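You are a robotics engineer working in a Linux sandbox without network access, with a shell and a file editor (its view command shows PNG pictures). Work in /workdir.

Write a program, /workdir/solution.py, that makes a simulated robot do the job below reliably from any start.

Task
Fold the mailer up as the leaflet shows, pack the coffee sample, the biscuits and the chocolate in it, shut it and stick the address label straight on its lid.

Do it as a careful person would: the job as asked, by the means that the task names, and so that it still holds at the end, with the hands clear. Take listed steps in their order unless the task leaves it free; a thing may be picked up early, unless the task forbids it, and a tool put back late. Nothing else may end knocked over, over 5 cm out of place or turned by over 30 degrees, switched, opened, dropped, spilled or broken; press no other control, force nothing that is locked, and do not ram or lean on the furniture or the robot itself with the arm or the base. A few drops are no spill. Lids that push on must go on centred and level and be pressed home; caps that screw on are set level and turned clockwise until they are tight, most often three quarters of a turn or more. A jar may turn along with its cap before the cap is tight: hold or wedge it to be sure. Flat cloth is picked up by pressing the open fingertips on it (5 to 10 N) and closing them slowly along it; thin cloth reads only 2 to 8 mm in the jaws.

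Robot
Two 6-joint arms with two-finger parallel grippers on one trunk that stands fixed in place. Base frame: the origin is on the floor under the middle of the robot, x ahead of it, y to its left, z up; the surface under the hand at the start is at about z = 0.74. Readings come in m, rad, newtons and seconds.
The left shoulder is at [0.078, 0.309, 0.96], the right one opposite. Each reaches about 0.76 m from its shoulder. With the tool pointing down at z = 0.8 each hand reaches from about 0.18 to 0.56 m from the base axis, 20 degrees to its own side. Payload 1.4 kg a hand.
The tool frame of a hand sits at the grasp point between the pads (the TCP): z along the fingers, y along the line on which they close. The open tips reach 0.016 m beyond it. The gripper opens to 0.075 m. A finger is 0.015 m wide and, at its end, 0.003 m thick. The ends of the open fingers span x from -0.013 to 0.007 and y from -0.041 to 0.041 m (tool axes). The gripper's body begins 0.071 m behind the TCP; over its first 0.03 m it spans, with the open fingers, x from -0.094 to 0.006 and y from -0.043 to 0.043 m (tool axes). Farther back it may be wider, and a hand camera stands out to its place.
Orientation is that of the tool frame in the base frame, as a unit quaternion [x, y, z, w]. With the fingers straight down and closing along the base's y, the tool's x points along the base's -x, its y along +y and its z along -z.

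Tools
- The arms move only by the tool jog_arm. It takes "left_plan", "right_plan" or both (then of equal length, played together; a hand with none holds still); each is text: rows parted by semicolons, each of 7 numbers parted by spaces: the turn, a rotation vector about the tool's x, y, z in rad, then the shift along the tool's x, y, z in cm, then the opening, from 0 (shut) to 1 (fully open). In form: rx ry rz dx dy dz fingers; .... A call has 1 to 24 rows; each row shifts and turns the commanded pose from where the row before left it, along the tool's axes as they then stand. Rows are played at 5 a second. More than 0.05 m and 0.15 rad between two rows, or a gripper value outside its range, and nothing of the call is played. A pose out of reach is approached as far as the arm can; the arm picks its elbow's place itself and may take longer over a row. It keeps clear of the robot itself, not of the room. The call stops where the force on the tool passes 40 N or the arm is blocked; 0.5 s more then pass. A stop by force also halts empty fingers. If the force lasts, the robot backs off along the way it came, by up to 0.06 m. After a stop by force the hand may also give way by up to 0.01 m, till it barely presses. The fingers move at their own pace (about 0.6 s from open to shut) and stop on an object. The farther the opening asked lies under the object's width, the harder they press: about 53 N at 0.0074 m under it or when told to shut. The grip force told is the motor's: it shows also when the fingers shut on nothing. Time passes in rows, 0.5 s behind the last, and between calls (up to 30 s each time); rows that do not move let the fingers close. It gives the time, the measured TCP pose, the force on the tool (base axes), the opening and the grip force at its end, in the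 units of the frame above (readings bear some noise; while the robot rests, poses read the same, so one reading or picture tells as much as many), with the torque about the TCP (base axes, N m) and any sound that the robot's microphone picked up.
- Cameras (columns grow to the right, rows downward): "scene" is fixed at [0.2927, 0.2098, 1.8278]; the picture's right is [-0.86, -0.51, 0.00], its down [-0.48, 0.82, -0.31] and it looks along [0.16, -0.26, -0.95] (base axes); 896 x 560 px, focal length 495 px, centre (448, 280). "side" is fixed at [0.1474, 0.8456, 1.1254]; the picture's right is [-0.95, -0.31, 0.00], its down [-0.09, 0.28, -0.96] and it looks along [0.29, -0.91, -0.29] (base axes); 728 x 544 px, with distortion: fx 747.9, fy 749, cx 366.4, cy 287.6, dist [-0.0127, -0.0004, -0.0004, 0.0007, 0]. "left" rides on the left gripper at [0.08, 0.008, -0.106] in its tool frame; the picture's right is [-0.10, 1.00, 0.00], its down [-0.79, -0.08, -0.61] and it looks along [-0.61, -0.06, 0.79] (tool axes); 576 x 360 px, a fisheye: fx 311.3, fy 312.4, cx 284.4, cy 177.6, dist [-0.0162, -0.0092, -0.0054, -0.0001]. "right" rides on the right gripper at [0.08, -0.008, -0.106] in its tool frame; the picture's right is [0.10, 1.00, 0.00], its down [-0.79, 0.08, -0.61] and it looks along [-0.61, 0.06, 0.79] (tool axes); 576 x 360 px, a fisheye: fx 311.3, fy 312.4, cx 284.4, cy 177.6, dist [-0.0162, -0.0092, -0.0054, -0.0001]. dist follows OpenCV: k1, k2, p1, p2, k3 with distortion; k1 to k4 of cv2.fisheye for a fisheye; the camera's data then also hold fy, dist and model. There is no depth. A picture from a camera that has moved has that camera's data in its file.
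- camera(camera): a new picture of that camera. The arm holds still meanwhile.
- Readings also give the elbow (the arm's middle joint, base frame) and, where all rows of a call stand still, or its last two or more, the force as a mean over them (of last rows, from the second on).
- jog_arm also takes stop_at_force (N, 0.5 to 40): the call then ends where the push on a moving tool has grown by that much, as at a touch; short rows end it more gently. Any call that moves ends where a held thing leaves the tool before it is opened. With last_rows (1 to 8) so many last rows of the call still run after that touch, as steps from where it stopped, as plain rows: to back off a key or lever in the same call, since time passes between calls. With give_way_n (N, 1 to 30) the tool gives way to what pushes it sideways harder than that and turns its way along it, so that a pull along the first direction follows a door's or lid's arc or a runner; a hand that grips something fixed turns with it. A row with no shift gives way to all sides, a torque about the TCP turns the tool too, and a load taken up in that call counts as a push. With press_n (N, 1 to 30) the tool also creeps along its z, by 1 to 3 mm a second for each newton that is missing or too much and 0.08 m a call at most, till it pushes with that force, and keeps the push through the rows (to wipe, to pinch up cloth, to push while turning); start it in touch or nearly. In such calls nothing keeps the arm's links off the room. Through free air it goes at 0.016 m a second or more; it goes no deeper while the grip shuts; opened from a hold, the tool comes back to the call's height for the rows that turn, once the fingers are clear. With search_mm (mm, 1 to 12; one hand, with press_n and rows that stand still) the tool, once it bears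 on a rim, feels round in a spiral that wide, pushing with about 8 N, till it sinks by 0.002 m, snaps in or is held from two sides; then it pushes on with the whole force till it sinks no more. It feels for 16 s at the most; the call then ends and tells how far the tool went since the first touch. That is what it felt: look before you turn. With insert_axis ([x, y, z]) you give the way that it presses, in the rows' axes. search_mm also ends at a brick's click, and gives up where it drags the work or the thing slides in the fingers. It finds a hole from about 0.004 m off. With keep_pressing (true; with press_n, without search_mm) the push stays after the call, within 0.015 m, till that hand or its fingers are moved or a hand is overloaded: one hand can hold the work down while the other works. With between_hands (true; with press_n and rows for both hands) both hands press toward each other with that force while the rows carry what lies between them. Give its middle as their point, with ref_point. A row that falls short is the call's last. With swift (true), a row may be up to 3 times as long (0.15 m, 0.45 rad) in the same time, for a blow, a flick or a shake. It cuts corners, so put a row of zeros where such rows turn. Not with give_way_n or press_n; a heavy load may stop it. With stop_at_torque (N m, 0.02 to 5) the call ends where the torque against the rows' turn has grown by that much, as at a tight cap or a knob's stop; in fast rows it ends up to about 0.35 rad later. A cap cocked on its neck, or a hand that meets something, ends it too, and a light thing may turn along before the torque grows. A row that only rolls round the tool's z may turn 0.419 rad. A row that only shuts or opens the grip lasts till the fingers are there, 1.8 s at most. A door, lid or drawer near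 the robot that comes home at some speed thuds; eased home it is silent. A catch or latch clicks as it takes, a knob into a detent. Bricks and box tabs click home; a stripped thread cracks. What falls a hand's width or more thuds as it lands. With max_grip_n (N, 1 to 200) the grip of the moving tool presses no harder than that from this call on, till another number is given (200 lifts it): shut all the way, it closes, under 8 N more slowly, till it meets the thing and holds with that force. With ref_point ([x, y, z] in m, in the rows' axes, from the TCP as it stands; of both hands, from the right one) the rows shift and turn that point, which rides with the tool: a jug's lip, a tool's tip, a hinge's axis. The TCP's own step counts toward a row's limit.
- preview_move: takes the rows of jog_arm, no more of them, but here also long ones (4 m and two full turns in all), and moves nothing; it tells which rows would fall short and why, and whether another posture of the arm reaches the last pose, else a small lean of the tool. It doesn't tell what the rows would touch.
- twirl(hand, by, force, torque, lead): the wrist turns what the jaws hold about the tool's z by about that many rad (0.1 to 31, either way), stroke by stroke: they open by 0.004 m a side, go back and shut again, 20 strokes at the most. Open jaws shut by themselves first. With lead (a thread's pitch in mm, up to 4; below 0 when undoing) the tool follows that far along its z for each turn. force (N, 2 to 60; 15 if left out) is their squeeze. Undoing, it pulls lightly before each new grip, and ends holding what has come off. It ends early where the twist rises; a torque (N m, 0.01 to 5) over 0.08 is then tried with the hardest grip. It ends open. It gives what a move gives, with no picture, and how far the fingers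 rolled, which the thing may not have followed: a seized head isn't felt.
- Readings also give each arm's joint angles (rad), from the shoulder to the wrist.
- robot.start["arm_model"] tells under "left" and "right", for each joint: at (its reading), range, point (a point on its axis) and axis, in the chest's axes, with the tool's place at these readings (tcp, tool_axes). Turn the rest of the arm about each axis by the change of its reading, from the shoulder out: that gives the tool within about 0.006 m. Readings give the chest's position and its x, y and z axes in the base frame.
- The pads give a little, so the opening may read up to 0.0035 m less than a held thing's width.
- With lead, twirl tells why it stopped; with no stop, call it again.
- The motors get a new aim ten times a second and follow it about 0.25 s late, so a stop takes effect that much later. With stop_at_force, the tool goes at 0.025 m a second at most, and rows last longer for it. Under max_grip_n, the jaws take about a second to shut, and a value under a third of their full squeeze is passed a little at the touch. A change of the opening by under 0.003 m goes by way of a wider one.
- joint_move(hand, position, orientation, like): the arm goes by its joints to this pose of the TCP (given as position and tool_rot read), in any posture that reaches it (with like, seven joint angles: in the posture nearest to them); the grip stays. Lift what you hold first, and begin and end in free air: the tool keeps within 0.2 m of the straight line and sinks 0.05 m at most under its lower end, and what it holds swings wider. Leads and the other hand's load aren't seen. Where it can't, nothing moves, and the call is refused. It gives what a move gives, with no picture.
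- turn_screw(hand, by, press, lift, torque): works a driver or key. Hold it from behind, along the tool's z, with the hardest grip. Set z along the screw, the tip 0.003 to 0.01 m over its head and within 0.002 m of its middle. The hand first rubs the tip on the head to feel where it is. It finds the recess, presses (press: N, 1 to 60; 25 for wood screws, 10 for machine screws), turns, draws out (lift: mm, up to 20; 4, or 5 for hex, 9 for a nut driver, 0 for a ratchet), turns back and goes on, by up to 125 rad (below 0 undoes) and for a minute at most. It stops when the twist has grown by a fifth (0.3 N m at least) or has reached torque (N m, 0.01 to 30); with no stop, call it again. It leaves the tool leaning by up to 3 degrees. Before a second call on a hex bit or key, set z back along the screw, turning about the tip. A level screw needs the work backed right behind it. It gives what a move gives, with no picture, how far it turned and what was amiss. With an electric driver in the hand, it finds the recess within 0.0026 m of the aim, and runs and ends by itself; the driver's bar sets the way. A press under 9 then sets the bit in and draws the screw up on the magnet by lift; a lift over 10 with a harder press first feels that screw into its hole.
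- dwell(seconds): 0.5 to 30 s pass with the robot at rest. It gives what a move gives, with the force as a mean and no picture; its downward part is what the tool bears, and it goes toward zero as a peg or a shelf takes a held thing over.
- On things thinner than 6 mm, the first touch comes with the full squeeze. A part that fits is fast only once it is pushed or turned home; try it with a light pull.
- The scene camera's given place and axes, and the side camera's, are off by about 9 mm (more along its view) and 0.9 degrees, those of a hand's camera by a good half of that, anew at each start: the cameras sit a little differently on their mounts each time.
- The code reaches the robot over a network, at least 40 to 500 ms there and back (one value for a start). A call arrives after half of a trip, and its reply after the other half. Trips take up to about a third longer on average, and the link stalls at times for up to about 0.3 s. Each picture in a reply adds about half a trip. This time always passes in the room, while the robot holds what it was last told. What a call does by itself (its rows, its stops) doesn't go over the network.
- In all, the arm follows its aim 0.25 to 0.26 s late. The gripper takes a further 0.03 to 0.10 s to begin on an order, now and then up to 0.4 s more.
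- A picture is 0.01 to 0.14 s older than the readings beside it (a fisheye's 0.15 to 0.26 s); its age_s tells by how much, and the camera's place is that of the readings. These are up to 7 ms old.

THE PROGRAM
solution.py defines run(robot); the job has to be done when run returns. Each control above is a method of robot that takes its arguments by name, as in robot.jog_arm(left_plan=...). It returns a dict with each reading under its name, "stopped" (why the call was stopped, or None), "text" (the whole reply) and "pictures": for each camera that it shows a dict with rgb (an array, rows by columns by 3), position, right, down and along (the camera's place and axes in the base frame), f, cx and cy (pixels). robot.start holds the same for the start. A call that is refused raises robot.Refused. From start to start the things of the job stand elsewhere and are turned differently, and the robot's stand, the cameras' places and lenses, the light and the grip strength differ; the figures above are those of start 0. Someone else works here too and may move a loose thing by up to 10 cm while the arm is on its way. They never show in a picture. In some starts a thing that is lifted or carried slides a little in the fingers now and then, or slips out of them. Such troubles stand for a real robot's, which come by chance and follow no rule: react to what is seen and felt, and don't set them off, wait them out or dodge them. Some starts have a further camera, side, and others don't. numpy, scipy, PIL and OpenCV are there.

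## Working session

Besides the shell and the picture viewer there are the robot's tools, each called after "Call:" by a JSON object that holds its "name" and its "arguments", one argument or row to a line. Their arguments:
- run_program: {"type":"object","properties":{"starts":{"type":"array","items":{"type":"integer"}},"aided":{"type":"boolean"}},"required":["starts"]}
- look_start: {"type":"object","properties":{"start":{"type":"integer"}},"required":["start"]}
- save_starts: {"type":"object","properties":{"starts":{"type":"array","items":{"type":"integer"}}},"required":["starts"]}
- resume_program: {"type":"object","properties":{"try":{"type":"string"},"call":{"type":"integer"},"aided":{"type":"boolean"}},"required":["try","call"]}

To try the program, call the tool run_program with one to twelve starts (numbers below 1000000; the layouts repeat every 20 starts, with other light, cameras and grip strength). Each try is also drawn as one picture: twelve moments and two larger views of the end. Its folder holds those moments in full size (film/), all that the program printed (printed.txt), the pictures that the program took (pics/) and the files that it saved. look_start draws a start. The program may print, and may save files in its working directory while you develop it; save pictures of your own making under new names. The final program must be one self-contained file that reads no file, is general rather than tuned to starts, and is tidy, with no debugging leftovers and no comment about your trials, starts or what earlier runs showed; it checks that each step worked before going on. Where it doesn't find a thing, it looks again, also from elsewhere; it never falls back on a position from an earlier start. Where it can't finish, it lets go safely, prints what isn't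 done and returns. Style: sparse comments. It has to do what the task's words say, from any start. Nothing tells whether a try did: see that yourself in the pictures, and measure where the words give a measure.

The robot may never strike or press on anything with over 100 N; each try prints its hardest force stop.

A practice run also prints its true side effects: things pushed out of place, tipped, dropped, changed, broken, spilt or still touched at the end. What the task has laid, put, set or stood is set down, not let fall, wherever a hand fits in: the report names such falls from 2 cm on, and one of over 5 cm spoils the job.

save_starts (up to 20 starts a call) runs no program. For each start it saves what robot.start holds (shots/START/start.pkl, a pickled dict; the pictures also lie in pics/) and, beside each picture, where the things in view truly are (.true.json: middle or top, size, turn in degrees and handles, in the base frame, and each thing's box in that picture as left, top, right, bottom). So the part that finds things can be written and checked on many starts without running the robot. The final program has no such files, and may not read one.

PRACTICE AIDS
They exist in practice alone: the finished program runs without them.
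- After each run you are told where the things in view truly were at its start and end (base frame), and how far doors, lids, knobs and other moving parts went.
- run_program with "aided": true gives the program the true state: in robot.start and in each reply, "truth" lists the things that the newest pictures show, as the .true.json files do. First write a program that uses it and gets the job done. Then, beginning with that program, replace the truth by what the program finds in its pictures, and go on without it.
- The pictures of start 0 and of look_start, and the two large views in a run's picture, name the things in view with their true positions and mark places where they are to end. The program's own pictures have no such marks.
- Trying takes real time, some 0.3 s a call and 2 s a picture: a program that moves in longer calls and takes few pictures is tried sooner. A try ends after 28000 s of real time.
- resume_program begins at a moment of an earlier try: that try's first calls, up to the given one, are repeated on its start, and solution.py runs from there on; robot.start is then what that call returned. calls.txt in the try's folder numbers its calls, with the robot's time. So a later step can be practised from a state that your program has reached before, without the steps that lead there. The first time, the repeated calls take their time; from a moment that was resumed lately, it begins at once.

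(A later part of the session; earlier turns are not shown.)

```bash
cd /workdir; cat src/pack.py src/lid.py src/label.py src/devh.py src/x2.py
```

```text
class Packing(Folding):
    def pack(self, place):
        self.bring(place)
        while len(self.stowed) < len(PACKS):
            for name in PACKS:
                if name not in self.stowed:
                    self.seek_pack(name)
            left = [name for name in PACKS if name not in self.stowed]
            near = sorted(left, key=lambda name: self.pack_range(name, "left"))
            name, hand, drawn = self.choose(Packing.stow, [(n, "left", False) for n in left] + [(near[0], "left", True)] + [(n, "right", False) for n in left])
            self.until(lambda: name in self.stowed, lambda: self.stow_again(name), f"the {name} is not packed", tries=5)

    def pack_range(self, name, hand):
        return np.linalg.norm((self.packs[name][:3, 3] - self.rig.arms[hand].chain.point[0])[:2])

    def seek_pack(self, name):
        if self.rig.robot:
            self.seek(lambda view: self.see_pack(view, name), f"the {name}", self.packs.pop(name, None))

    def seek(self, see, what, last):
        """Looks for a thing from above, and then with the hands' cameras from several places."""
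        if see(self.rig.look()):
            return
        self.clear()
        if see(self.rig.look()):
            return
        for arm in sorted(self.rig.arms.values(), key=lambda a: 0 if last is None else -a.side * last[1, 3]):
            for x, y, toward, lean in ((0.27, 0.4, 10, 0), (0.38, 0.3, 0, 25), (0.32, 0.1, -30, 10), (0.3, 0.5, 30, 10)):
                self.go(arm, Step(pose((x, arm.side * y, 0.99), tool(arm.side * toward, lean)), width=OPEN), settle=False)
                if see(self.rig.look(arm)) or see(self.rig.look()):
                    return
            self.park(arm)
        raise Failed(f"{what} is not to be seen")

    def stow_again(self, name):
        self.seek_pack(name)
        if self.lies_well(name):
            self.stowed.append(name)
        else:
            self.perform(Packing.stow, [(name, hand, drawn) for drawn in (False, True) for hand in HANDS])

    def lies_well(self, name):
        """Whether a pack lies in the mailer, clear of where the lid's flaps will come."""
        return (np.abs(apply(inv(self.frame) @ self.packs[name], corners(PACKS[name]))[:, :2]) < (0.051, 0.069)).all()

    def approach_pack(self, arm, name, choices, **options):
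        def look():
            before = self.packs[name]
            if self.rig.robot and not any(self.see_pack(self.rig.look(eye), name, centre=before[:2, 3], span=(0.13, 0.13)) for eye in (arm, None)):
                raise Failed(f"the {name} is not to be seen")
            return min(distance(before @ pose(0 * UP, rz(a)), self.packs[name]) for a in (0, 180))

        return self.approach(arm, choices, look, **options)

    def draw_pack(self, arm, name):
        """Draws a pack that lies too far off nearer, with both fingertips hooked behind it or else pressed on it."""
        size, way = PACKS[name], max(self.pack_range(name, arm.name) - 0.46, 0.02)

        def frame():
            T = self.packs[name]
            return T @ pose(size[2] / 2 * UP, rz(90 * np.sign(T[:3, 1] @ (T[:3, 3] - arm.chain.point[0]))))

        def touches(lean, depth):
            x, press = (size[1] / 2 + depth * np.tan(np.radians(lean)), 0) if depth else (0.012 - size[1] / 2, 5)
            path = [(x + 0.6 * depth, 0.03, 0), (x + 0.6 * depth, -depth, 0), (x, -depth, press), (x - way, -depth, press), (x - way + 0.008, 0.02, 0)]
            return [self.touch_at(frame(), (x, 0, z), tool(0, lean), tip=(0.0065, 0, 0.016), width=0.05, push=-force * UP, without=(name,))
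                    for x, z, force in path]

        ways = (25, 0.009), (35, 0.009), (45, 0.009), (53, 0.007), (55, 0.005), (45, 0), (53, 0)
        steps = self.approach_pack(arm, name, lambda: itertools.starmap(touches, ways))
        self.rig.move({arm: steps[0]}, speed=0.05, settle=True)
        self.rig.move({arm: steps[1:]}, speed=0.06)
        self.packs[name] = pose(-way * frame()[:3, 0]) @ self.packs[name]

    def stow(self, name, hand, drawn):
        """Takes a pack across its width and lays it on the others in the middle of the mailer."""
        rig, arm, size = self.rig, self.rig.arms[hand], PACKS[name]
        if drawn:
            self.draw_pack(arm, name)

        def touches(frame, web, lean, heights, width, give):
            low = 0.0035 + 0.007 * np.sin(np.radians(lean)) - size[2] / 2
            return [self.touch_at(frame, (low + z) * UP, tool(web, lean), width=width, give=give, without=(name, "floor")) for z in heights]

        def bed():
            return self.frame @ pose((self.bed_height(name) + size[2] / 2 - self.frame[2, 3]) * UP, rz(90))

        def taking(lean):
            return (touches(self.packs[name], web, lean, (0.035, 0), min(size[1] + 0.022, OPEN), (6, 0, 0)) for web in (0, 180))

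        def laying(lean):
            return (touches(bed(), web, lean, (TABLE + 0.11 - bed()[2, 3], 0.008, 0), size[1] + 0.012, (4, 0, 4)) for web in (180, 0))

        def room(job, lean):
            job.plan(arm, taking(lean), supple=1, limit=0.003), job.plan(arm, laying(lean), supple=1, limit=0.005)

        lean, = self.choose(room, ((0,), (15,), (30,)))
        down, = self.approach_pack(arm, name, lambda: taking(lean), supple=1, limit=0.006)
        rig.move({arm: down}, speed=0.06, settle=True)
        try:
            rig.grip(arm, size[1] - 0.005, size[1] + 0.002)
            held = inv(arm.goal) @ self.packs.pop(name)
            arm.load = np.c_[apply(held, [(x * (size[0] / 2 - 0.01), y * (size[1] / 2 - 0.01), 0) for x in (-1, 0, 1) for y in (-1, 1)]), [0.012] * 6]
            rig.move({arm: pose(0.035 * UP) @ arm.goal}, speed=0.08)
            above, *_ = self.plan(arm, laying(lean), supple=1)
            self.go(arm, above.pose)
            self.observe(hands=[hand])
            above, near, down = self.plan(arm, laying(lean), supple=1)
            if rig.robot and arm.width < size[1] - 0.008:
                raise Failed(f"the {name} slipped out")
            self.go(arm, above.pose)
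        finally:
            arm.load = arm.load[:0]
        rig.move({arm: [Step(near.pose), Step(down.pose, -2 * UP, speed=0.015)]}, speed=0.07, settle=True)
        st(arm, self.frame, "laid")
        rig.set_width(arm, down.width)
        rig.move({arm: above}, speed=0.1)
        self.packs[name] = bed()
        if rig.robot is None:
            self.stowed.append(name)


class Closing(Packing):
    def is_shut(self):
        return self.angles["back"] + self.angles["lid"] > 172 and self.angles["tuck"] > 68

    def close(self):
        for side in HANDS:
            name = f"{side} wing"
            self.until(lambda: self.angles[name] > 88, lambda: self.fold_wing(side), f"the {name} is not folded in", [name, "lid", "tuck"], tries=4)
        self.clear()
        self.until(lambda: self.angles["tuck"] > 38, lambda: self.perform(Closing.bend_tuck, zip(HANDS)), "the tuck flap is not bent", ["lid", "tuck"])
        self.until(self.is_shut, lambda: self.perform(Closing.shut_lid, zip(HANDS)), "the lid is not shut", ["lid", "tuck", "back"])
        self.perform(Closing.square_up, zip(HANDS))
        self.clear()
        self.observe("back", "front", "lid")

    def take_tuck(self, arm, bends=(None,)):
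        """Pinches the tuck flap from above. Returns the steps that turn it about its crease and back, if that is asked."""
        def touches(aside, to):
            lid, now = self.angles["lid"], self.angles["tuck"]

            def at(angles, back=0, **options):
                return self.edge_touch(arm, "tuck", (270, arm.side * 10, 0), angles, aside, back, **options)

            path = [at({}, back, width=0.04) for back in (0.07, 0)]
            if to is None:
                return path
            for share in np.linspace(0, 1, 6):
                angles = {"lid": lid - 8 * share, "tuck": now + share * (to - now)}
                path.append(at(angles, push=-5 * fold({**self.angles, **angles})[NAMES.index("lid"), :3, 0], without=("tuck",)))
            return path + [at({"lid": lid, "tuck": 0.5 * to}, back, without=("tuck",)) for back in (0.07, 0)]

        steps = self.approach(arm, lambda: (touches(aside, to) for to in bends for aside in (35, 45, 55)))
        self.pinch(arm, steps)
        return steps[1:]

    def fold_wing(self, side):
        """While the other hand steadies the lid, one finger swings the wing round toward the second, behind the lid."""
        arm, name, s = self.rig.arms[side], f"{side} wing", SIDES[side]
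        other = self.rig.other(arm)
        if not other.holding:
            self.let_go(arm)
            self.take_tuck(other)
            self.rig.move({other: Step(other.goal, -5 * UP)})
            self.observe("lid")

        def touches(lean):
            now = self.angles[name]
            turn = rot((0, -1, 0), self.angles["back"] + self.angles["lid"] - 90) @ tool(-s * 90, lean)

            def along(a, radius, off, width, force=0.0):
                at, face = (self.on(name, (186, s * (81.5 + radius), z - off), {name: a}) for z in (0, 1))
                return self.touch(at, turn, pad(turn, width, vec(-1, 0, 0)), width, push=force * unit(face - at),
                                  angles={name: a}, without=(name,) * bool(force))

            path = [along(now, radius, 22, 0.05) for radius in (80, 45)]
            for a, radius, off, width in ((10, 45, 5, 0.05), (35, 45, 4, 0.05), (60, 44, 3, 0.05), (85, 40, 2, 0.05),
                                          (110, 35, 2, 0.042), (135, 31, 2, 0.03), (155, 24, 2, 0.018), (172, 17, 2, 0.008)):
                if a > now:
                    path.append(along(a, radius, off, width, 2.0 if a < 150 else 0.1))
            return path

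        self.rig.move({arm: self.approach(arm, lambda: map(touches, (60, 54, 66, 48)))}, speed=0.05, spin=30)
        self.rig.set_width(arm, 0.005 if self.angles[name] < 45 else 0)
        st(arm, self.frame, "wing")
        self.rig.move({arm: [Step(pose(-0.008 * self.frame[:3, 0]) @ arm.goal, width=0.04, speed=0.02)]})
        self.rig.move({arm: arm.goal @ pose((0, 0, -0.06))}, speed=0.08)
        self.angles[name] = 96.0

    def bend_tuck(self, hand):
        arm = self.rig.arms[hand]
        steps = self.take_tuck(arm, (95, 85, 75))
        self.rig.move({arm: steps[:-2]}, speed=0.06, spin=30)
        self.rig.wait(2)
        self.rig.move({arm: steps[-1]}, speed=0.06, spin=30)
        self.angles["tuck"] = 1.05 * self.planned[-1].angles["tuck"]
        self.let_go(arm)

    def wall_touches(self, arm, name, stages, aside, lean):
        """Closed fingers outside the front or back wall, at (height, distance, wall angle, force) in turn."""
        s = 1 if name == "back" else -1
        turn = rot((0, s, 0), lean) @ tool(-arm.side * 90, aside)
        return [self.touch(self.on(name, (s * (113 + up), 0, -off), {name: angle}), turn, give=(0, 10, 15), push=(-s * force, 0, 0),
                           without=(name, "lid", "tuck") * (off < 9)) for up, off, angle, force in stages]

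    def shut_lid(self, hand):
        """One finger draws the lid down by its tuck flap and steers that in; the other then presses it home."""
        arm, back = self.rig.arms[hand], self.angles["back"]
        other, upright = self.rig.other(arm), 90 - back

        def touches(aside):
            def on(name, u, off, lid, tuck, lean, width, force):
                angles = {"lid": upright + lid, "tuck": tuck}
                at, face = (self.on(name, (u, 0, z - off), angles) for z in (0, 1))
                turn = rot((0, -1, 0), lean) @ tool(-arm.side * 90, np.interp(lid, (0, 58), (aside, aside / 3)))
                tip = pad(turn, width, vec(-1 if name == "tuck" else 1, 0, 0)) + vec(0.005, 0, 0)
                return self.touch(at, turn, tip, width, push=force * unit(face - at), angles=angles, without=("tuck", "lid") * bool(force))

            start, now = self.angles["lid"] - upright, self.angles["tuck"]
            path = [on("tuck", 283, off, start, now, 0, 0.058, 0) for off in (30, 8)]
            for lid, tuck, off, lean, force in ((10, 54, 3, 0, 0.3), (25, 62, 2, 0, 0.6), (40, 77, 2, 4, 1), (48, 100, 2, 12, 2),
                                                (55, 116, 2, 20, 2.5), (63, 114, 2, 27, 2.5)):
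                path.append(on("tuck", 283, off, max(lid, start), max(tuck, now), lean, 0.058, force))
            for lid, u, lean, width, force in ((68, 195, 20, 0.062, 1), (74, 200, 5, 0.075, 1.5), (82, 206, 0, 0.075, 2), (90, 208, 0, 0.075, 4)):
                path.append(on("lid", u, 1.5, lid, 90, lean, width, force))
            return path + [on("lid", 208, 40, 90, 90, 0, 0.075, 0)]

        steps = self.approach(arm, lambda: map(touches, (30, 40, 48)))
        self.angles.update(self.planned[4].angles)
        stages = (13, 25, back, 0), (-2, 12, back, 0), (-2, 4, back, 0)
        stop = self.plan(other, (self.wall_touches(other, "back", stages, aside, lean) for lean in (20, 12) for aside in (40, 48, 30)), steps[3:])
        self.rig.move({arm: steps[:4]}, speed=0.05, spin=30)
        self.go(other, stop[0], ahead=None)
        self.rig.move({other: stop[1:]}, speed=0.03)
        self.rig.move({arm: steps[4:-1]}, speed=0.04)
        self.rig.move({other: stop[0]})
        self.rig.move({arm: steps[-1]})
        self.angles.update(lid=upright + 92, tuck=80)

    def square_up(self, hand):
        """Squeezes the front and back walls upright against the lid."""
        front = self.rig.arms[hand]
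        back, paths = self.rig.other(front), {}
        for arm, name in ((back, "back"), (front, "front")):
            now = self.angles[name]
            stages = (27, 25, now, 0), (2, 12, now, 0), (2, 4, now, 0), (2, 2, 91, 4), (2, 2, 93, 8)
            choices = (self.wall_touches(arm, name, stages, aside, lean) for lean in (20, 12, 30) for aside in (40, 30, 48, 20))
            paths[arm] = self.plan(arm, choices, paths.get(back, []))
        self.go(back, paths[back][0], ahead=paths[back][1:])
        self.go(front, paths[front][0], ahead=None)
        self.rig.move({arm: steps[1:3] for arm, steps in paths.items()}, speed=0.04)
        self.rig.move({arm: steps[3:] for arm, steps in paths.items()}, speed=0.01)
        self.rig.wait(2)
        self.rig.move({arm: steps[2::-1] for arm, steps in paths.items()}, speed=0.03)
        self.angles.update(front=91, back=89.5, lid=92.5, tuck=87)


class Job(Closing):
    def lid_top(self):
        """The frame in the middle of the shut lid, on its face."""
        return self.frame @ fold(self.angles)[NAMES.index("lid")] @ pose((0.187, 0, -HALF), rot((0, 1, 0), 180))

    def label_touch(self, frame, held, rise, angle, back=0.0, width=0.0, without=("lid", "feeder")):
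        """The pinch on the label's near end, with the label bent up from its far edge by an angle."""
        turn, shift = held
        length = LABEL[0] - 0.016
        at = vec(LABEL[0] / 2 - back, 0, rise) + length * vec(-np.cos(np.radians(angle)), 0, np.sin(np.radians(angle)))
< truncated lines 271-301 >
...er",) * (back == 0)) for back in (0.04, 0)]
            return [path + [self.label_touch(self.label, held, rise, angle) for angle, rise in ((12, 0), (25, 0), (40, 0.002), (45, 0.03))]]

        def look():
            before = self.label
            if rig.robot and not any(self.see_label(rig.look(eye), centre=before[:2, 3], span=(0.13, 0.13)) for eye in (arm, None)):
                raise Failed("the label is not to be seen")
            return distance(before, self.label)

        self.plan(arm, self.laying(held, 90 - lean))
        steps = self.approach(arm, taking, look, limit=0.01)
        rig.move({arm: steps[0]}, speed=0.05, settle=True)
        st(arm, self.label, "label")
        rig.set_width(arm, 0)
        self.pinched = arm, held, 90 - lean
        rig.move({arm: steps[1:]}, speed=0.03)

    def lay_label(self):
        """Lines the label up over the lid by sight and lays it on, far end first; the other hand pins it for the release."""
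        rig, (arm, held, slope) = self.rig, self.pinched
        other = rig.other(arm)

        def pinning():
            for lean, toward in ((20, 60), (30, 75), (40, 75)):
                turn = tool(-other.side * toward, lean)
                yield [self.touch_at(self.lid_top(), (0.026, 0, z), turn, give=(10, 15, 25), without=("lid",) * (z < 0.01)) for z in (0.065, 0.005)]

        steps = self.plan(arm, self.laying(held, slope))
        arm.load = np.array([(*held[0].T @ rot((0, 1, 0), slope) @ vec(x, y, 0) + TIP, 0.008) for x in (0.03, 0.065) for y in (-0.025, 0.025)])
        try:
            self.go(arm, steps[0], ahead=steps)
        finally:
            arm.load = arm.load[:0]
        self.go(other, self.plan(other, pinning(), steps)[0], ahead=None)
        self.observe()
        for _ in range(4):
            rig.move({arm: self.plan(arm, self.laying(held, slope))[1]}, speed=0.04, settle=True)
            self.observe(hands=[other.name])
            aim = self.lid_top() @ pose((LABEL[0] / 2, 0, 0.012), rot((0, 1, 0), slope)) @ pose((-LABEL[0] / 2, 0, 0))
            seen = self.see_held_label(aim) if rig.robot else aim
            if seen is None:
                if self.see_label(self.views[0]):
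                    self.pinched = None
                    raise Failed("the label stayed on its feeder")
                break
            note("   label miss", (inv(aim) @ seen)[:3, 3] * 1e3, np.degrees(rotvec((inv(aim) @ seen)[:3, :3]))) if rig.robot else None
            better = inv(self.lid_top()) @ aim @ inv(seen) @ arm.goal
            nominal = apply(inv(self.lid_top()), self.label_touch(self.lid_top(), (held[0], 0 * UP), 0.012, slope).at)
            held = better[:3, :3], apply(better, TIP) - nominal
            if distance(seen, aim) < 0.003:
                break
        steps = self.plan(arm, self.laying(held, slope), limit=0.012)
        above, down = self.plan(other, pinning(), steps, limit=0.012)
        rig.move({arm: steps[1:5], other: above}, speed=0.02, settle=True)
        self.labelled = True
        self.press(other, down, self.lid_top()[2, 3], 5)
        rig.move({arm: steps[5:]}, speed=0.025)
        self.let_go(other)

    def see_held_label(self, guess):
        """The label's frame while it hangs in the fingers over the lid; its tilts are taken as planned."""
        view = self.views[1]
        frame, share = fit_solid(view, view.evidence("pale"), guess, LABEL, (30, 20, 12, 6, 4), (0.008, 0.008, 0.003, 0.03, 0.06, 0.15))
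        note("   held label", share)
        if share > 0.5:
            seen = inv(self.lid_top()) @ frame
            far, pitch = apply(seen, (LABEL[0] / 2, 0, 0)), (inv(self.lid_top()) @ guess)[:3, :3]
            return self.lid_top() @ pose((*far[:2], 0.012), rz(heading(seen[:3, 1]) - 90) @ pitch) @ pose((-LABEL[0] / 2, 0, 0))

    def check_label(self):
        view, top = self.views[0], self.lid_top()
        frame = find_solid(view, view.evidence("pale"), LABEL, top[2, 3], top[:2, 3], (0.04, 0.05), heading(top[:3, 0]) + np.arange(-30, 31, 5))
        note("   label on lid", None if frame is None else ((inv(top) @ frame)[:2, 3] * 1e3, heading((inv(top) @ frame)[:3, 0])))
        if frame is None or abs(heading((inv(top) @ frame)[:3, 0])) > 5:
            print("The label could not be seen to lie straight on the lid.")

    def smooth_label(self, hand):
        """Strokes the label down all over while the other hand holds the mailer."""
        arm = self.rig.arms[hand]
        other, s = self.rig.other(arm), arm.side

        def strokes(lean):
            path = [(0.035, 0, 0.03, 0)]
            for k, u in enumerate(np.linspace(0.035, -0.035, 6)):
                v = 0.031 * (-1) ** k
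                path += [(u, 0, 0.004, 0)] * (k == 0) + [(u, 0, 0, 4)] * (k == 0) + [(u, v, 0, 4), (u, -v, 0, 4)]
            path.append((*path[-1][:2], 0.03, 0))
            turn = rot((1, 0, 0), -s * 15) @ tool(0, lean)
            return [self.touch_at(self.lid_top(), at, turn, push=-force * UP, without=("lid",)) for *at, force in path]

        def holding(u, lean):
            turn = tool(s * 75, lean)
            return [self.touch_at(self.lid_top(), (u, -s * 0.068, z), turn, give=(10, 15, 25), without=("lid",) * (z < 0.01)) for z in (0.03, 0.005)]

        steps = self.plan(arm, map(strokes, (5, 12, 20)), [])
        above, down = self.plan(other, (holding(u, lean) for lean in (30, 40) for u in (0, 0.02, -0.02)), steps)
        self.go(arm, steps[0], ahead=steps)
        self.go(other, above, ahead=None)
        self.press(other, down, self.lid_top()[2, 3], 12)
        self.rig.move({arm: steps[1:]}, speed=0.04)
        self.clear()

    def finish(self, place):
        if not self.is_shut():
            self.bring(place)
            self.close()
        self.stick_label()

    def attempt(self, task, options):
        """Performs a stage of the job; after a failure once more, from a fresh look at everything."""
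        try:
            self.survey([self.rig.look()])
            self.perform(task, options())
        except Failed as e:
            note("STAGE FAILED", e)
            self.clear()
            self.observe(*PARTS)
            self.survey(self.views)
            self.perform(task, options())

    def fold_up(self):
        self.attempt(Job.fold_back_ear, lambda: ((hand, side) for hand, side in (HANDS[:1] * 2, HANDS[1:] * 2, HANDS[::-1], HANDS)))
        self.attempt(Job.fold_back, lambda: zip(self.places(0.345, -0.03, 0)))
        self.attempt(Job.fold_front, lambda: itertools.product(self.places(0.375, -0.035, 0), HANDS[::-1]))
        while len(self.locked) < 2:
            self.attempt(Job.fold_side, lambda: ((T, side) for T in self.places(0.365 + 0.025 * len(self.locked), -0.035, 0, 60) for side in HANDS if side not in self.locked))

    def fill(self):
        self.attempt(Job.pack, lambda: zip(self.places(0.345, -0.035, 0)))

    def shut_and_label(self):
        self.attempt(Job.finish, lambda: zip(self.places(0.36, -0.04, 0, 1 if self.is_shut() else 30)))

    def left_to_do(self):
        todo = ["fold the mailer up"] * (len(self.locked) < 2) + [f"pack the {name}" for name in PACKS if name not in self.stowed]
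        return todo + ["shut the lid"] * (not self.is_shut()) + ["stick the label on"] * (not self.labelled)


def run(robot):
    rig = Rig(robot)
    try:
        job = Job(rig, calibrate(rig))
    except Failed as e:
        print(f"Nothing is done: {e}.")
        return
    try:
        job.survey([rig.look(eye) for eye in (None, *rig.arms.values())])
        job.fold_up()
        job.fill()
        job.shut_and_label()
    except Failed as e:
        print(f"Stopped, since {e}. Not done: {', '.join(job.left_to_do()) or 'the last touches'}.")
        try:
            job.clear()
        except Failed:
            print("The hands could not be taken clear.")


import pickle, glob, os, sys, time, traceback
np.set_printoptions(suppress=True, linewidth=220, precision=1)
_dbg = open("dbg.txt", "w"); _t0 = time.time()
VERBOSE = bool(os.environ.get("V")); FAKE = False; TRACE = os.environ.get("V") == "2"
def note(*a):
    print(f"[{Link.n}]", *[("%.2f" % x if isinstance(x, float) else x) for x in a], file=_dbg, flush=True)
def show(option):
    return " ".join("(%.3f %.3f %.0f)" % (*o[:2, 3], heading(o[:3, 0])) if isinstance(o, np.ndarray) else str(o) for o in option)
class Link:
    until = 450; n = 0; truth = {}; last = None; pics = 0; real = {}
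    def __init__(s, robot): s.r = robot; s.start = robot.start; s.Refused = robot.Refused
    def __getattr__(s, name):
        if name.startswith("__"): raise AttributeError(name)
        def call(**kw):
            t0 = time.time(); r = getattr(s.r, name)(**kw); Link.n += 1; Link.real[name] = Link.real.get(name, 0) + time.time() - t0
            if name == "preview_move":
                if "every row is in reach" not in r["text"]: note("PREVIEW", r["text"][:200].replace("\n", " | "))
                return r
            if name == "camera":
                Link.pics += 1; Link.truth.update({x["name"]: x for x in r.get("truth") or []}); return r
            Link.last = r; Link.truth = {}
            if r["time_s"] > Link.until: raise TimeoutError("stage too long")
            big = {h[0]: np.round(r[h + "_force"]) for h in HANDS if np.linalg.norm(r.get(h + "_force", 0)) > 30}
            if big: note("   force", big, sys._getframe(3).f_code.co_name)
            if r.get("stopped"): note("STOPPED", r["stopped"][:200])
            for l in r["text"].split("\n"):
                if l.split(":")[0] not in KNOWN and not l.startswith(("left", "right", "chest", "stopped")): note("TEXT", l[:160])
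            return r
        return call
KNOWN = {"time_s", "", "stops so far"}
def st(arm, F, label=""):
    if sys._getframe(1).f_locals["self"].rig.robot and not FAKE:
        note("  ", label, arm.name[0], "tip", (apply(inv(F), arm.tip) * 1e3).round(1), "miss", (inv(F)[:3, :3] @ (arm.tip - apply(arm.goal, TIP)) * 1e3).round(1), "w %.1f" % (arm.width * 1e3), "f", arm.force.round())
def trace(t, tilt, lack, names):
    if TRACE: note("     key", t.at * 1e3, "tilt", tilt, {n: round(float(l) * 1e3, 1) for n, l in zip(names, lack) if l > 0.0005})
PART = {"front wall": "front", "back wall": "back", "lid": "lid", "tuck flap": "tuck"}
for _s in SIDES: PART.update({f"{_s} outer wall": f"{_s} outer", f"{_s} wall top": f"{_s} top", f"{_s} inner wall": f"{_s} inner", f"{_s} lid wing": f"{_s} wing", f"{_s} front ear": f"{_s} front ear", f"{_s} back ear": f"{_s} back ear"})
def short(k): return "".join(w[0].upper() if w in SIDES else w[0] if w in ("front", "back") and " " in k else w[:5] for w in k.split())
def true_frame():
    m = Link.truth.get("mailer"); return m and on_table(*m["centre"][:2], m["yaw"] + 90)
def keep(job, name):
    if FAKE or job.rig.robot is None: return
    Link.until = min(Link.last["time_s"] + 330, 1600)
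    twin = copy.deepcopy(job, {id(job.rig.robot): None, id(job.views): []}); twin.planned = None
    pickle.dump((Link.n, twin), open(f"ck_{name}.pkl", "wb"), protocol=4); note("CHECKPOINT", name, "t=%.0f real=%.0f pics=%d" % (Link.last["time_s"], time.time() - _t0, Link.pics), {k[:4]: int(v) for k, v in Link.real.items()}, "cpu", int(time.process_time()))
def resume(robot, run, name):
    Link.n, job = pickle.load(open(f"/workdir/runs/{run}/ck_{name}.pkl", "rb")); job.rig.robot = robot; Link.until = robot.start["time_s"] + 330
    for k, v in dict(locked=set(), pinched=None, labelled=False).items(): job.__dict__.setdefault(k, v)
    for a in job.rig.arms.values() if not FAKE else ():
        old = a.read; a.take(robot.start)
        if gap(old, a.read)[0] > 0.004:
            note("REPLAY OFFSET", a.name, (a.read[:3, 3] - old[:3, 3]) * 1e3)
            a.sent, a.aim = a.read @ inv(old) @ a.sent, a.read @ inv(old) @ a.aim
    return job
USE_TRUTH, SAVE = False, True
_track = Bench.track
def dev_track(self, guess, parts, habit):
    if FAKE: return self.frame @ pose(np.r_[np.random.normal(0, 0.0006, 2), 0], rz(np.random.normal(0, 0.3))), {k: np.float64(a + (k in parts) * np.random.normal(0, 1)) for k, a in guess.items()}, 100, 100
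    A = {PART[n[7:]]: t["now"] for n, t in Link.truth.items() if "now" in t}
    F = true_frame(); F = None if F is None else self.off @ F
    if SAVE:
        V = [dict({k: x for k, x in v.__dict__.items() if k not in ("rgb", "red", "yellow", "light", "brown")}, png=cv2.imencode(".png", v.rgb)[1]) for v in self.views]
        pickle.dump((V, self.frame, guess, parts, F, A, Link.truth, self.off), open("obs_%04d.pkl" % Link.n, "wb"))
    t0 = time.time(); frame, angles, agree, seen = _track(self, guess, parts, habit)
    names = [n for p in parts for n in shapes(p)[0]]
    err = "" if F is None else "err %s %.1f" % ((frame[:2, 3] - F[:2, 3]) * 1e3, wrap(heading(frame[:3, 0]) - heading(F[:3, 0])))
    off = [k for k in A if k not in names and abs(A[k] - angles[k]) > 5]
    note(" see", show([frame]), err, f"{agree}/{seen}", *[f"{short(k)}={angles[k]:.0f}" + (f"/{A[k]:.0f}" if k in A else "") for k in names + off if not habit or k in A and abs(A[k] - angles[k]) > 5], "WIDE" * bool(habit), *(["tilt", Link.truth["mailer"]["tilt"]] if F is not None and Link.truth["mailer"]["tilt"] else []))
    if USE_TRUTH and F is not None:
        if distance(frame, F) > 0.004: frame = F
        return frame, {**angles, **A}, 100, 100
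    return frame, angles, agree, seen
Bench.track = dev_track
_prepare = View.prepare
def dev_prepare(self, balls): self.balls = balls; _prepare(self, balls)
View.prepare = dev_prepare
def staged(cls, name):
    f = getattr(cls, name)
    def g(self, *a):
        r = f(self, *a)
        if self.rig.robot and sys._getframe(1).f_code.co_name in ("perform", "finish", "main", "fill"): keep(self, name + "".join("_" + x for x in a if isinstance(x, str)))
        return r
    g.__name__ = name; setattr(cls, name, g)
for _c, _n in ((Folding, "fold_back_ear"), (Folding, "fold_back"), (Folding, "fold_front"), (Folding, "fold_side"), (Packing, "pack"), (Closing, "bend_tuck"), (Closing, "close"), (Job, "stick_label")): staged(_c, _n)
def begin(robot):
    rig = Rig(robot); job = Job(rig, calibrate(rig)); rig.look()
    F = true_frame(); job.off = np.eye(4) if F is None else job.frame @ inv(F)
    keep(job, "cal"); return job
def run(robot):
    import types
    mod = types.ModuleType("sol"); sys.modules["sol"] = mod
    for k, v in list(globals().items()):
        if isinstance(v, type) and v.__module__ == __name__: v.__module__ = "sol"; setattr(mod, k, v)
    try: main(Link(robot))
    except Exception: note("CRASH", repr(sys.exc_info()[1]), [f"{f.name}:{f.lineno}" for f in traceback.extract_tb(sys.exc_info()[2]) if f.name not in ("g", "perform")][2:]); print("CRASH")
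    note("END real=%.0f pics=%d" % (time.time() - _t0, Link.pics))
def main(robot):
    job = begin(robot); job.survey([job.rig.look(eye) for eye in (None, *job.rig.arms.values())])
    job.fold_up(); job.fill(); job.shut_and_label()
```

```bash
cd /workdir; cat src/rig.py src/calib.py
```

```text
class Failed(Exception):
    pass


TIP = vec(0, 0, 0.016)
OPEN = 0.075
FRICTION = np.radians([0.3, 0.72, 0.58, 0.46, 0.4, 0.47])
STIFFNESS = vec(75, 75, 75, 12, 12, 10)
FLEX = np.radians([0, 0.06, 0.04, 0.45, 0.5, 0])
# Calibration of an arm: joint offsets, shift and tilt of its base, shift and turn of its camera, wrist flex.
CAL_SIGMA = np.r_[[0.012, 0.02, 0.02, 0.04, 0.04, 0.06], [0.01] * 3, [0.008] * 3, [0.004] * 3, [0.007] * 3, [0.003] * 2]


def tool(web, lean=0.0, toward=None):
    """Fingers down with their webs at one heading, then leant to point toward another (degrees)."""
    toward = web if toward is None else toward
    return rot(rz(toward)[:, 1], -lean) @ rz(web) @ DOWN


def at_tip(p, R, tip=TIP):
    return pose(np.asarray(p, float) - R @ tip, R)


@dataclass
class Step:
    """A true pose of the tool, the force to exert there, the opening, and the speed of the way to it."""
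    pose: np.ndarray
    push: tuple = (0, 0, 0)
    width: float = None
    speed: float = None


class Arm:
    def __init__(self, name, start):
        self.name, self.side = name, SIDES[name]
        self.chain = Chain(start["arm_model"][name], np.array(start["chest position"]))
        self.cal, self.load = np.zeros(len(CAL_SIGMA)), np.zeros((0, 4))
        self.holding = self.leaving = None
        self.take(start)
        self.grip = min(1.0, self.width / OPEN)
        self.rebase()

    def take(self, reply):
        self.read = pose(reply[self.name + "_position"], Rot.from_quat(reply[self.name + "_tool_rot"]).as_matrix())
        self.q = self.chain.ik(self.read)[0]
        self.width = reply[self.name + "_grip_width"]
        self.force = np.array(reply[self.name + "_force"])

    def rebase(self, sent=None):
        self.sent, self.aim, self.lead, self.push = self.read if sent is None else sent, self.read, np.zeros(6), np.zeros(3)

    def error(self, q, cal=None):
        """The motion that takes the tool from where it is read to where it is."""
        cal = self.cal if cal is None else cal
        T, pts, axes = self.chain.frames(q)
        masses = np.array([(pts[1] + pts[2]) / 2, (pts[2] + pts[3]) / 2, pts[3], apply(T, (-0.04, 0, -0.11))])
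        lever = masses[None] - pts[:, None]
        torque = 9.81 * (lever[..., 0] * axes[:, None, 1] - lever[..., 1] * axes[:, None, 0])
        load = (torque * vec(1.4, 1.0, 0.5, 1.0) * (np.arange(6)[:, None] <= vec(1, 2, 3, 5))).sum(1)
        flex = FLEX + np.r_[0, 0, 0, cal[18:20], 0]
        base = pose(pts[0]) @ twist(cal[6:12]) @ pose(-pts[0])
        return base @ self.chain.fk(q + cal[:6] + flex * load) @ inv(T)

    def true(self, read):
        return self.error(self.chain.ik(read)[0]) @ read

    def as_read(self, goal):
        read = goal
        for _ in range(4):
            read = inv(self.error(self.chain.ik(read)[0])) @ goal
        return read

    @property
    def pose(self):
        return self.true(self.read)

    @property
    def goal(self):
        return self.true(self.aim)

    @property
    def tip(self):
        return apply(self.pose, TIP)

    def room(self, goal):
        return self.chain.ik(self.as_read(goal))[1]

    def bent(self, aim, push, lead=0):
        """The motion from a pose as read to the command that pushes there, with the joints led on by their friction."""
        q = self.chain.ik(aim)[0]
        T, points, axes = self.chain.frames(q)
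        return self.chain.fk(q + lead + np.cross(axes, apply(T, TIP) - points) @ push / STIFFNESS) @ inv(T)

    def row(self, aim, lead, grip):
        self.aim, self.lead, self.grip = aim, lead, grip
        return self.bent(aim, self.push, lead) @ aim, grip


def plans(arms, rows):
    """The arguments of a call for rows that hold a commanded pose and an opening for each arm."""
    out = {}
    for arm, column in zip(arms, zip(*rows)):
        poses = [arm.sent] + [T for T, _ in column]
        steps = [inv(A) @ B for A, B in zip(poses, poses[1:])]
        numbers = [[*rotvec(T[:3, :3]), *T[:3, 3] * 100, grip] for T, (_, grip) in zip(steps, column)]
        out[arm.name + "_plan"] = ";".join(" ".join("%.5f" % x for x in row) for row in numbers)
    return out


class Rig:
    """Both arms and the cameras. Without a robot it only pretends to move, for rehearsals."""

    def __init__(self, robot):
        self.robot = robot
        self.arms = {name: Arm(name, robot.start) for name in HANDS}
        self.left, self.right = self.arms["left"], self.arms["right"]
        self.scene_cal = np.zeros(6)
        self.heard = ""

    def other(self, arm):
        return self.left if arm is self.right else self.right

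    def call(self, tool, **arguments):
        try:
            reply = getattr(self.robot, tool)(**arguments)
        except self.robot.Refused as e:
            raise Failed(f"a call was refused: {e}")
        self.heard += reply["text"]
        return reply

    def play(self, commands, **options):
        """Plays lists of commanded poses and openings."""
        if self.robot is None:
            for arm in commands:
                arm.read, arm.width = arm.aim, arm.grip * OPEN
            return
        todo, spare = list(zip(*commands.values())), 8
        while todo:
            rows, sent = [], [a.sent for a in commands]
            while todo and len(rows) < 24:
                parts = int((np.array([gap(S, T) for S, (T, _) in zip(sent, todo[0])]) / (0.048, 0.145)).max()) + 1
                rows.append([(blend(S, T, 1 / parts), grip) for S, (T, grip) in zip(sent, todo[0])])
                sent = [T for T, _ in rows[-1]]
                todo = todo[parts == 1:]
            # A row that falls short would shift all later ones unnoticed, so it is left out.
            if max(distance(arm.sent, T) for row in rows for arm, (T, _) in zip(commands, row)) > 0.008:
                short = re.findall(r"fall short: row (\d+)", self.call("preview_move", **plans(commands, rows))["text"])
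                if short:
                    k = min(map(int, short))
                    rows, todo, spare = rows[:k - 1], rows[k:] + todo, spare - 1
            stopped = None
            if rows:
                reply = self.call("jog_arm", **plans(commands, rows), **options)
                stopped = reply["stopped"]
                for arm, (T, _) in zip(commands, rows[-1]):
                    arm.sent = T
                for arm in self.arms.values():
                    arm.take(reply)
            if stopped and "left the tool" in stopped and spare > 0:
                others = {a: (a.sent, a.grip) for a in self.arms.values() if a not in commands}
                for arm in self.arms.values():
                    arm.sent = arm.read
                near = np.argmin([sum(gap(a.read, T)[0] for a, (T, _) in zip(commands, row)) for row in rows])
                todo = [(*row, *others.values()) for row in rows[near:] + todo]
                commands, spare = [*commands, *others], spare - 2
            elif stopped or spare < 0:
                for arm in self.arms.values() if stopped else commands:
                    arm.rebase(None if stopped else arm.sent)
                raise Failed(f"a move ended early: {stopped or 'the arm has no room'}")

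    def move(self, paths, speed=0.16, spin=24.0, settle=False):
        """Takes the arms together through their lists of steps or true poses."""
        paths = {a: [s if isinstance(s, Step) else Step(s) for s in (p if isinstance(p, list) else [p])] for a, p in paths.items()}
        marks = {a: [(a.aim, a.push, a.grip)] for a in paths}
        for k in range(max(map(len, paths.values()))):
            legs, n = {}, 1
            for a, path in paths.items():
                step, (aim, push, grip) = path[min(k, len(path) - 1)], marks[a][-1]
                goal = a.as_read(step.pose)
                legs[a] = aim, goal, push, np.array(step.push, float), grip if step.width is None else step.width / OPEN
                shift, turn = gap(aim, goal)
                n = max(n, 5 * shift / (step.speed or speed), 5 * np.degrees(turn) / spin, np.abs(step.push - push).max() / 4)
            n = int(np.ceil(n - 0.1))
            for a, (aim, goal, push, force, grip) in legs.items():
                marks[a] += [(blend(aim, goal, s), push + s * (force - push), grip) for s in np.arange(1, n + 1) / n]
        joints = {a: a.chain.ik(np.array([m[0] for m in marks[a]])) for a in paths}
        for a, (_, room) in joints.items():
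            if room[1:].min() < min(0.01, room[0] - 0.005):
                raise Failed(f"the {a.name} arm cannot reach {np.round(marks[a][-1][0][:3, 3], 3)}")
        rows = {a: [] for a in paths}
        for a, (q, _) in joints.items():
            for (aim, a.push, grip), change in zip(marks[a][1:], np.diff(q, axis=0)):
                rows[a].append(a.row(aim, np.clip(a.lead + 6 * change, -FRICTION, FRICTION), grip))
        self.play(rows)
        if settle:
            self.settle(*paths)

    def settle(self, *arms, within=0.0008):
        """Takes up what friction has left between the aim and the reading."""
        for _ in range(4):
            rows = {}
            for a in arms:
                shift, turn = gap(a.aim, a.read)
                if shift > within or turn > 0.008:
                    miss = a.chain.ik(a.aim)[0] - a.q
                    pulling = miss * (a.lead + miss) > 0.5 * FRICTION * np.abs(miss)
                    lead = np.where(pulling, a.lead + miss, 0.8 * FRICTION * np.sign(miss))
                    lead = np.clip(np.where(np.abs(miss) > 0.0012, lead, a.lead), -3 * FRICTION, 3 * FRICTION)
                    rows[a] = [a.row(a.aim, lead, a.grip)]
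            if not rows:
                return
            self.play(rows)

    def set_width(self, arm, width, **options):
        self.play({arm: [arm.row(arm.aim, arm.lead, width / OPEN)]}, **options)

    def wait(self, seconds):
        if self.robot:
            self.call("dwell", seconds=seconds)

    def grip(self, arm, least, most):
        """Shuts the fingers and makes sure that they hold something of that width."""
        self.set_width(arm, 0)
        note("  gripped", arm.name, arm.width * 1e3) if self.robot else None
        if self.robot and not least <= arm.width <= most:
            raise Failed(f"the {arm.name} hand missed its grip")

    def look(self, arm=None):
        """A picture from a hand or the scene camera, placed where the camera truly is."""
        name = arm.name if arm else "scene"
        view = View(self.call("camera", camera=name)["pictures"][name])
        view.told, view.hand = view.T, arm and arm.name
        if arm:
            view.q, view.tool, view.width = arm.q, arm.read, arm.width
        view.T, balls = self.placed(view), []
        for each in self.arms.values():
            _, _, centres, radii = arm_balls(each, each.read, each.width)
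            balls.append(np.c_[apply(each.error(each.q), centres), radii])
        view.prepare(np.concatenate(balls))
        return view

    def placed(self, view, cal=None):
        if view.hand is None:
            return view.told @ twist(self.scene_cal if cal is None else cal)
        arm = self.arms[view.hand]
        cal = arm.cal if cal is None else cal
        return arm.error(view.q, cal) @ view.told @ twist(cal[12:18])


def locate_camera(view, frame, loose):
    """The camera's pose in the flat blank's frame and its covariance, or None."""
    best = None
    for turn in (0, -6, 6, -12, 12) if loose else (0,):
        guess = inv(frame) @ view.T
        guess[:3, :3] = rz(turn) @ guess[:3, :3]
        reaches = (36, 30, 24, 16, 10, 6, 4, 3) if loose else (16, 10, 6, 4, 3)
        x, info, agree, seen = fit_card([view], lambda x: ([guess @ twist(x)], {}), np.zeros(6), [0.02] * 3 + [0.06] * 3, reaches)
        if agree > max(100, 0.8 * seen):
            floor = np.diag([0.0005] * 3 + [0.002] * 3) ** 2
            best = guess @ twist(x), 0.3 * np.linalg.inv(info + np.eye(6)) + floor
            break
    return best


def tip_points(width):
    return np.array([(0.0055, s * (width / 2 + 0.0012), 0.016) for s in (-1, 1)])


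def find_tips(view):
    """Pixels of the two open fingertips in a hand's own picture, or None against a dark ground."""
    out = []
    for guess in view.project(apply(view.tool, tip_points(view.width)), view.told):
        x0, y0 = int(guess[0]) - 30, int(guess[1]) - 34
        roi = view.rgb[y0:y0 + 68, x0:x0 + 60].max(2).astype(np.float32)
        roi = cv2.resize(roi, None, fx=4, fy=4, interpolation=cv2.INTER_CUBIC)
        lo, hi = np.percentile(roi, (3, 55))
        _, label, stats, _ = cv2.connectedComponentsWithStats((roi < (lo + hi) / 2).astype(np.uint8))
        ys, xs = np.nonzero(label == 1 + np.argmax(stats[1:, 4]))
        end = xs[(ys >= ys.min() + 8) & (ys < ys.min() + 20)]
        if hi < 2.2 * lo or ys.min() < 4 or not len(end) or np.ptp(end) > 56:
            return None
        out.append((x0 + (end.mean() + 0.5) / 4 - 0.5, y0 + ys.min() / 4 - 0.5))
    return np.array(out)


def adjust(rig, frame, sights):
    """Fits both arms, the scene camera and the blank's place to all sights of the blank so far."""
    n = len(CAL_SIGMA)
    part = {"left": slice(0, n), "right": slice(n, 2 * n), None: slice(2 * n, 2 * n + 6)}
    sigma = np.r_[CAL_SIGMA, CAL_SIGMA, 0.006, 0.006, 0.012, [0.01] * 3]
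    x = np.r_[rig.left.cal, rig.right.cal, rig.scene_cal, frame[:2, 3], heading(frame[:3, 0])]
    whiten = [np.linalg.inv(np.linalg.cholesky(cov)) for _, _, cov in sights]
    tips = {}
    for view, _, _ in sights:
        if view.hand and view.tips is not None:
            tips.setdefault(view.hand, (view, []))[1].append(view.tips)

    def residuals(x):
        blank, r = on_table(*x[-3:]), [x[:-3] / sigma]
        for (view, seen, _), W in zip(sights, whiten):
            D = inv(blank @ seen) @ rig.placed(view, x[part[view.hand]])
            r.append(W @ np.r_[D[:3, 3], rotvec(D[:3, :3])])
        for hand, (view, found) in tips.items():
            px = view.project(apply(view.tool, tip_points(view.width)), view.told @ twist(x[part[hand]][12:18]))
            r.append((px - np.median(found, 0)).ravel() / 0.7)
        return np.concatenate(r)

    scale = np.r_[sigma, 0.02, 0.02, 2.0]
    for _ in range(3):
        r = residuals(x)
        J = np.array([(residuals(x + d) - r) * 1000 for d in np.diag(scale) / 1000]).T
        x = x - scale * np.linalg.lstsq(J, r, rcond=None)[0]
    rig.left.cal, rig.right.cal, rig.scene_cal = x[part["left"]], x[part["right"]], x[part[None]]
    return on_table(*x[-3:]), np.sqrt(np.mean(residuals(x)[len(sigma):] ** 2))


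def parked(arm):
    return pose((0.27, arm.side * 0.4, 0.99), tool(arm.side * 10))


def calibration_poses(arm, frame):
    """Varied poses from which the hand's camera sees the blank."""
    centre, base = apply(frame, (0.02, 0, 0)), arm.chain.point[0]
    poses = []
    for ahead, aside, height, lean, swing, roll in (
            (0.0, 0.03, 0.17, 15, 0, 0), (0.03, 0.09, 0.10, 5, 25, -25), (0.02, -0.01, 0.11, 40, -10, 10),
            (-0.01, 0.05, 0.12, 25, 35, 55), (0.05, 0.06, 0.12, 30, -30, -60), (0.0, 0.02, 0.09, 12, 0, 0)):
        p = centre + vec(ahead, arm.side * aside, height)
        p[0] = max(p[0], 0.31)
        heading = np.degrees(np.arctan2(p[1] - base[1], p[0] - base[0])) + arm.side * swing
        for _ in range(12):
            T = pose(p, tool(heading - arm.side * roll, lean, heading))
            if arm.room(T) > 0.15:
                poses.append(T)
                break
            p = p + 0.015 * unit(np.r_[base[:2] - p[:2], 0])
    return poses


def calibrate(rig):
    """Uses the flat blank as a target to learn where the hands and cameras truly are."""
    for _ in range(3):
        rig.move({a: Step(parked(a), width=OPEN) for a in rig.arms.values()})
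        view = rig.look()
        frame = find_mailer(view, {}, on_table(0.4, -0.05, 0), (0.22, 0.4), 60)
        sight = None if frame is None else locate_camera(view, frame, False)
        if sight is None:
            continue
        sights = [(view, *sight)]
        frame, _ = adjust(rig, frame, sights)
        for arm in rig.arms.values():
            for T in calibration_poses(arm, frame):
                rig.move({arm: T})
                view = rig.look(arm)
                view.tips = find_tips(view)
                sight = locate_camera(view, frame, sum(v.hand == arm.name for v, _, _ in sights) < 3)
                if sight is not None:
                    sights.append((view, *sight))
                    frame, misfit = adjust(rig, frame, sights)
            rig.move({arm: parked(arm)})
        counts = [sum(v.hand == arm.name for v, _, _ in sights) for arm in rig.arms.values()]
        note("calibration", counts, misfit)
        if min(counts) >= 4 and misfit < 2.0:
            return frame
    raise Failed("the flat mailer could not be found and measured")
```

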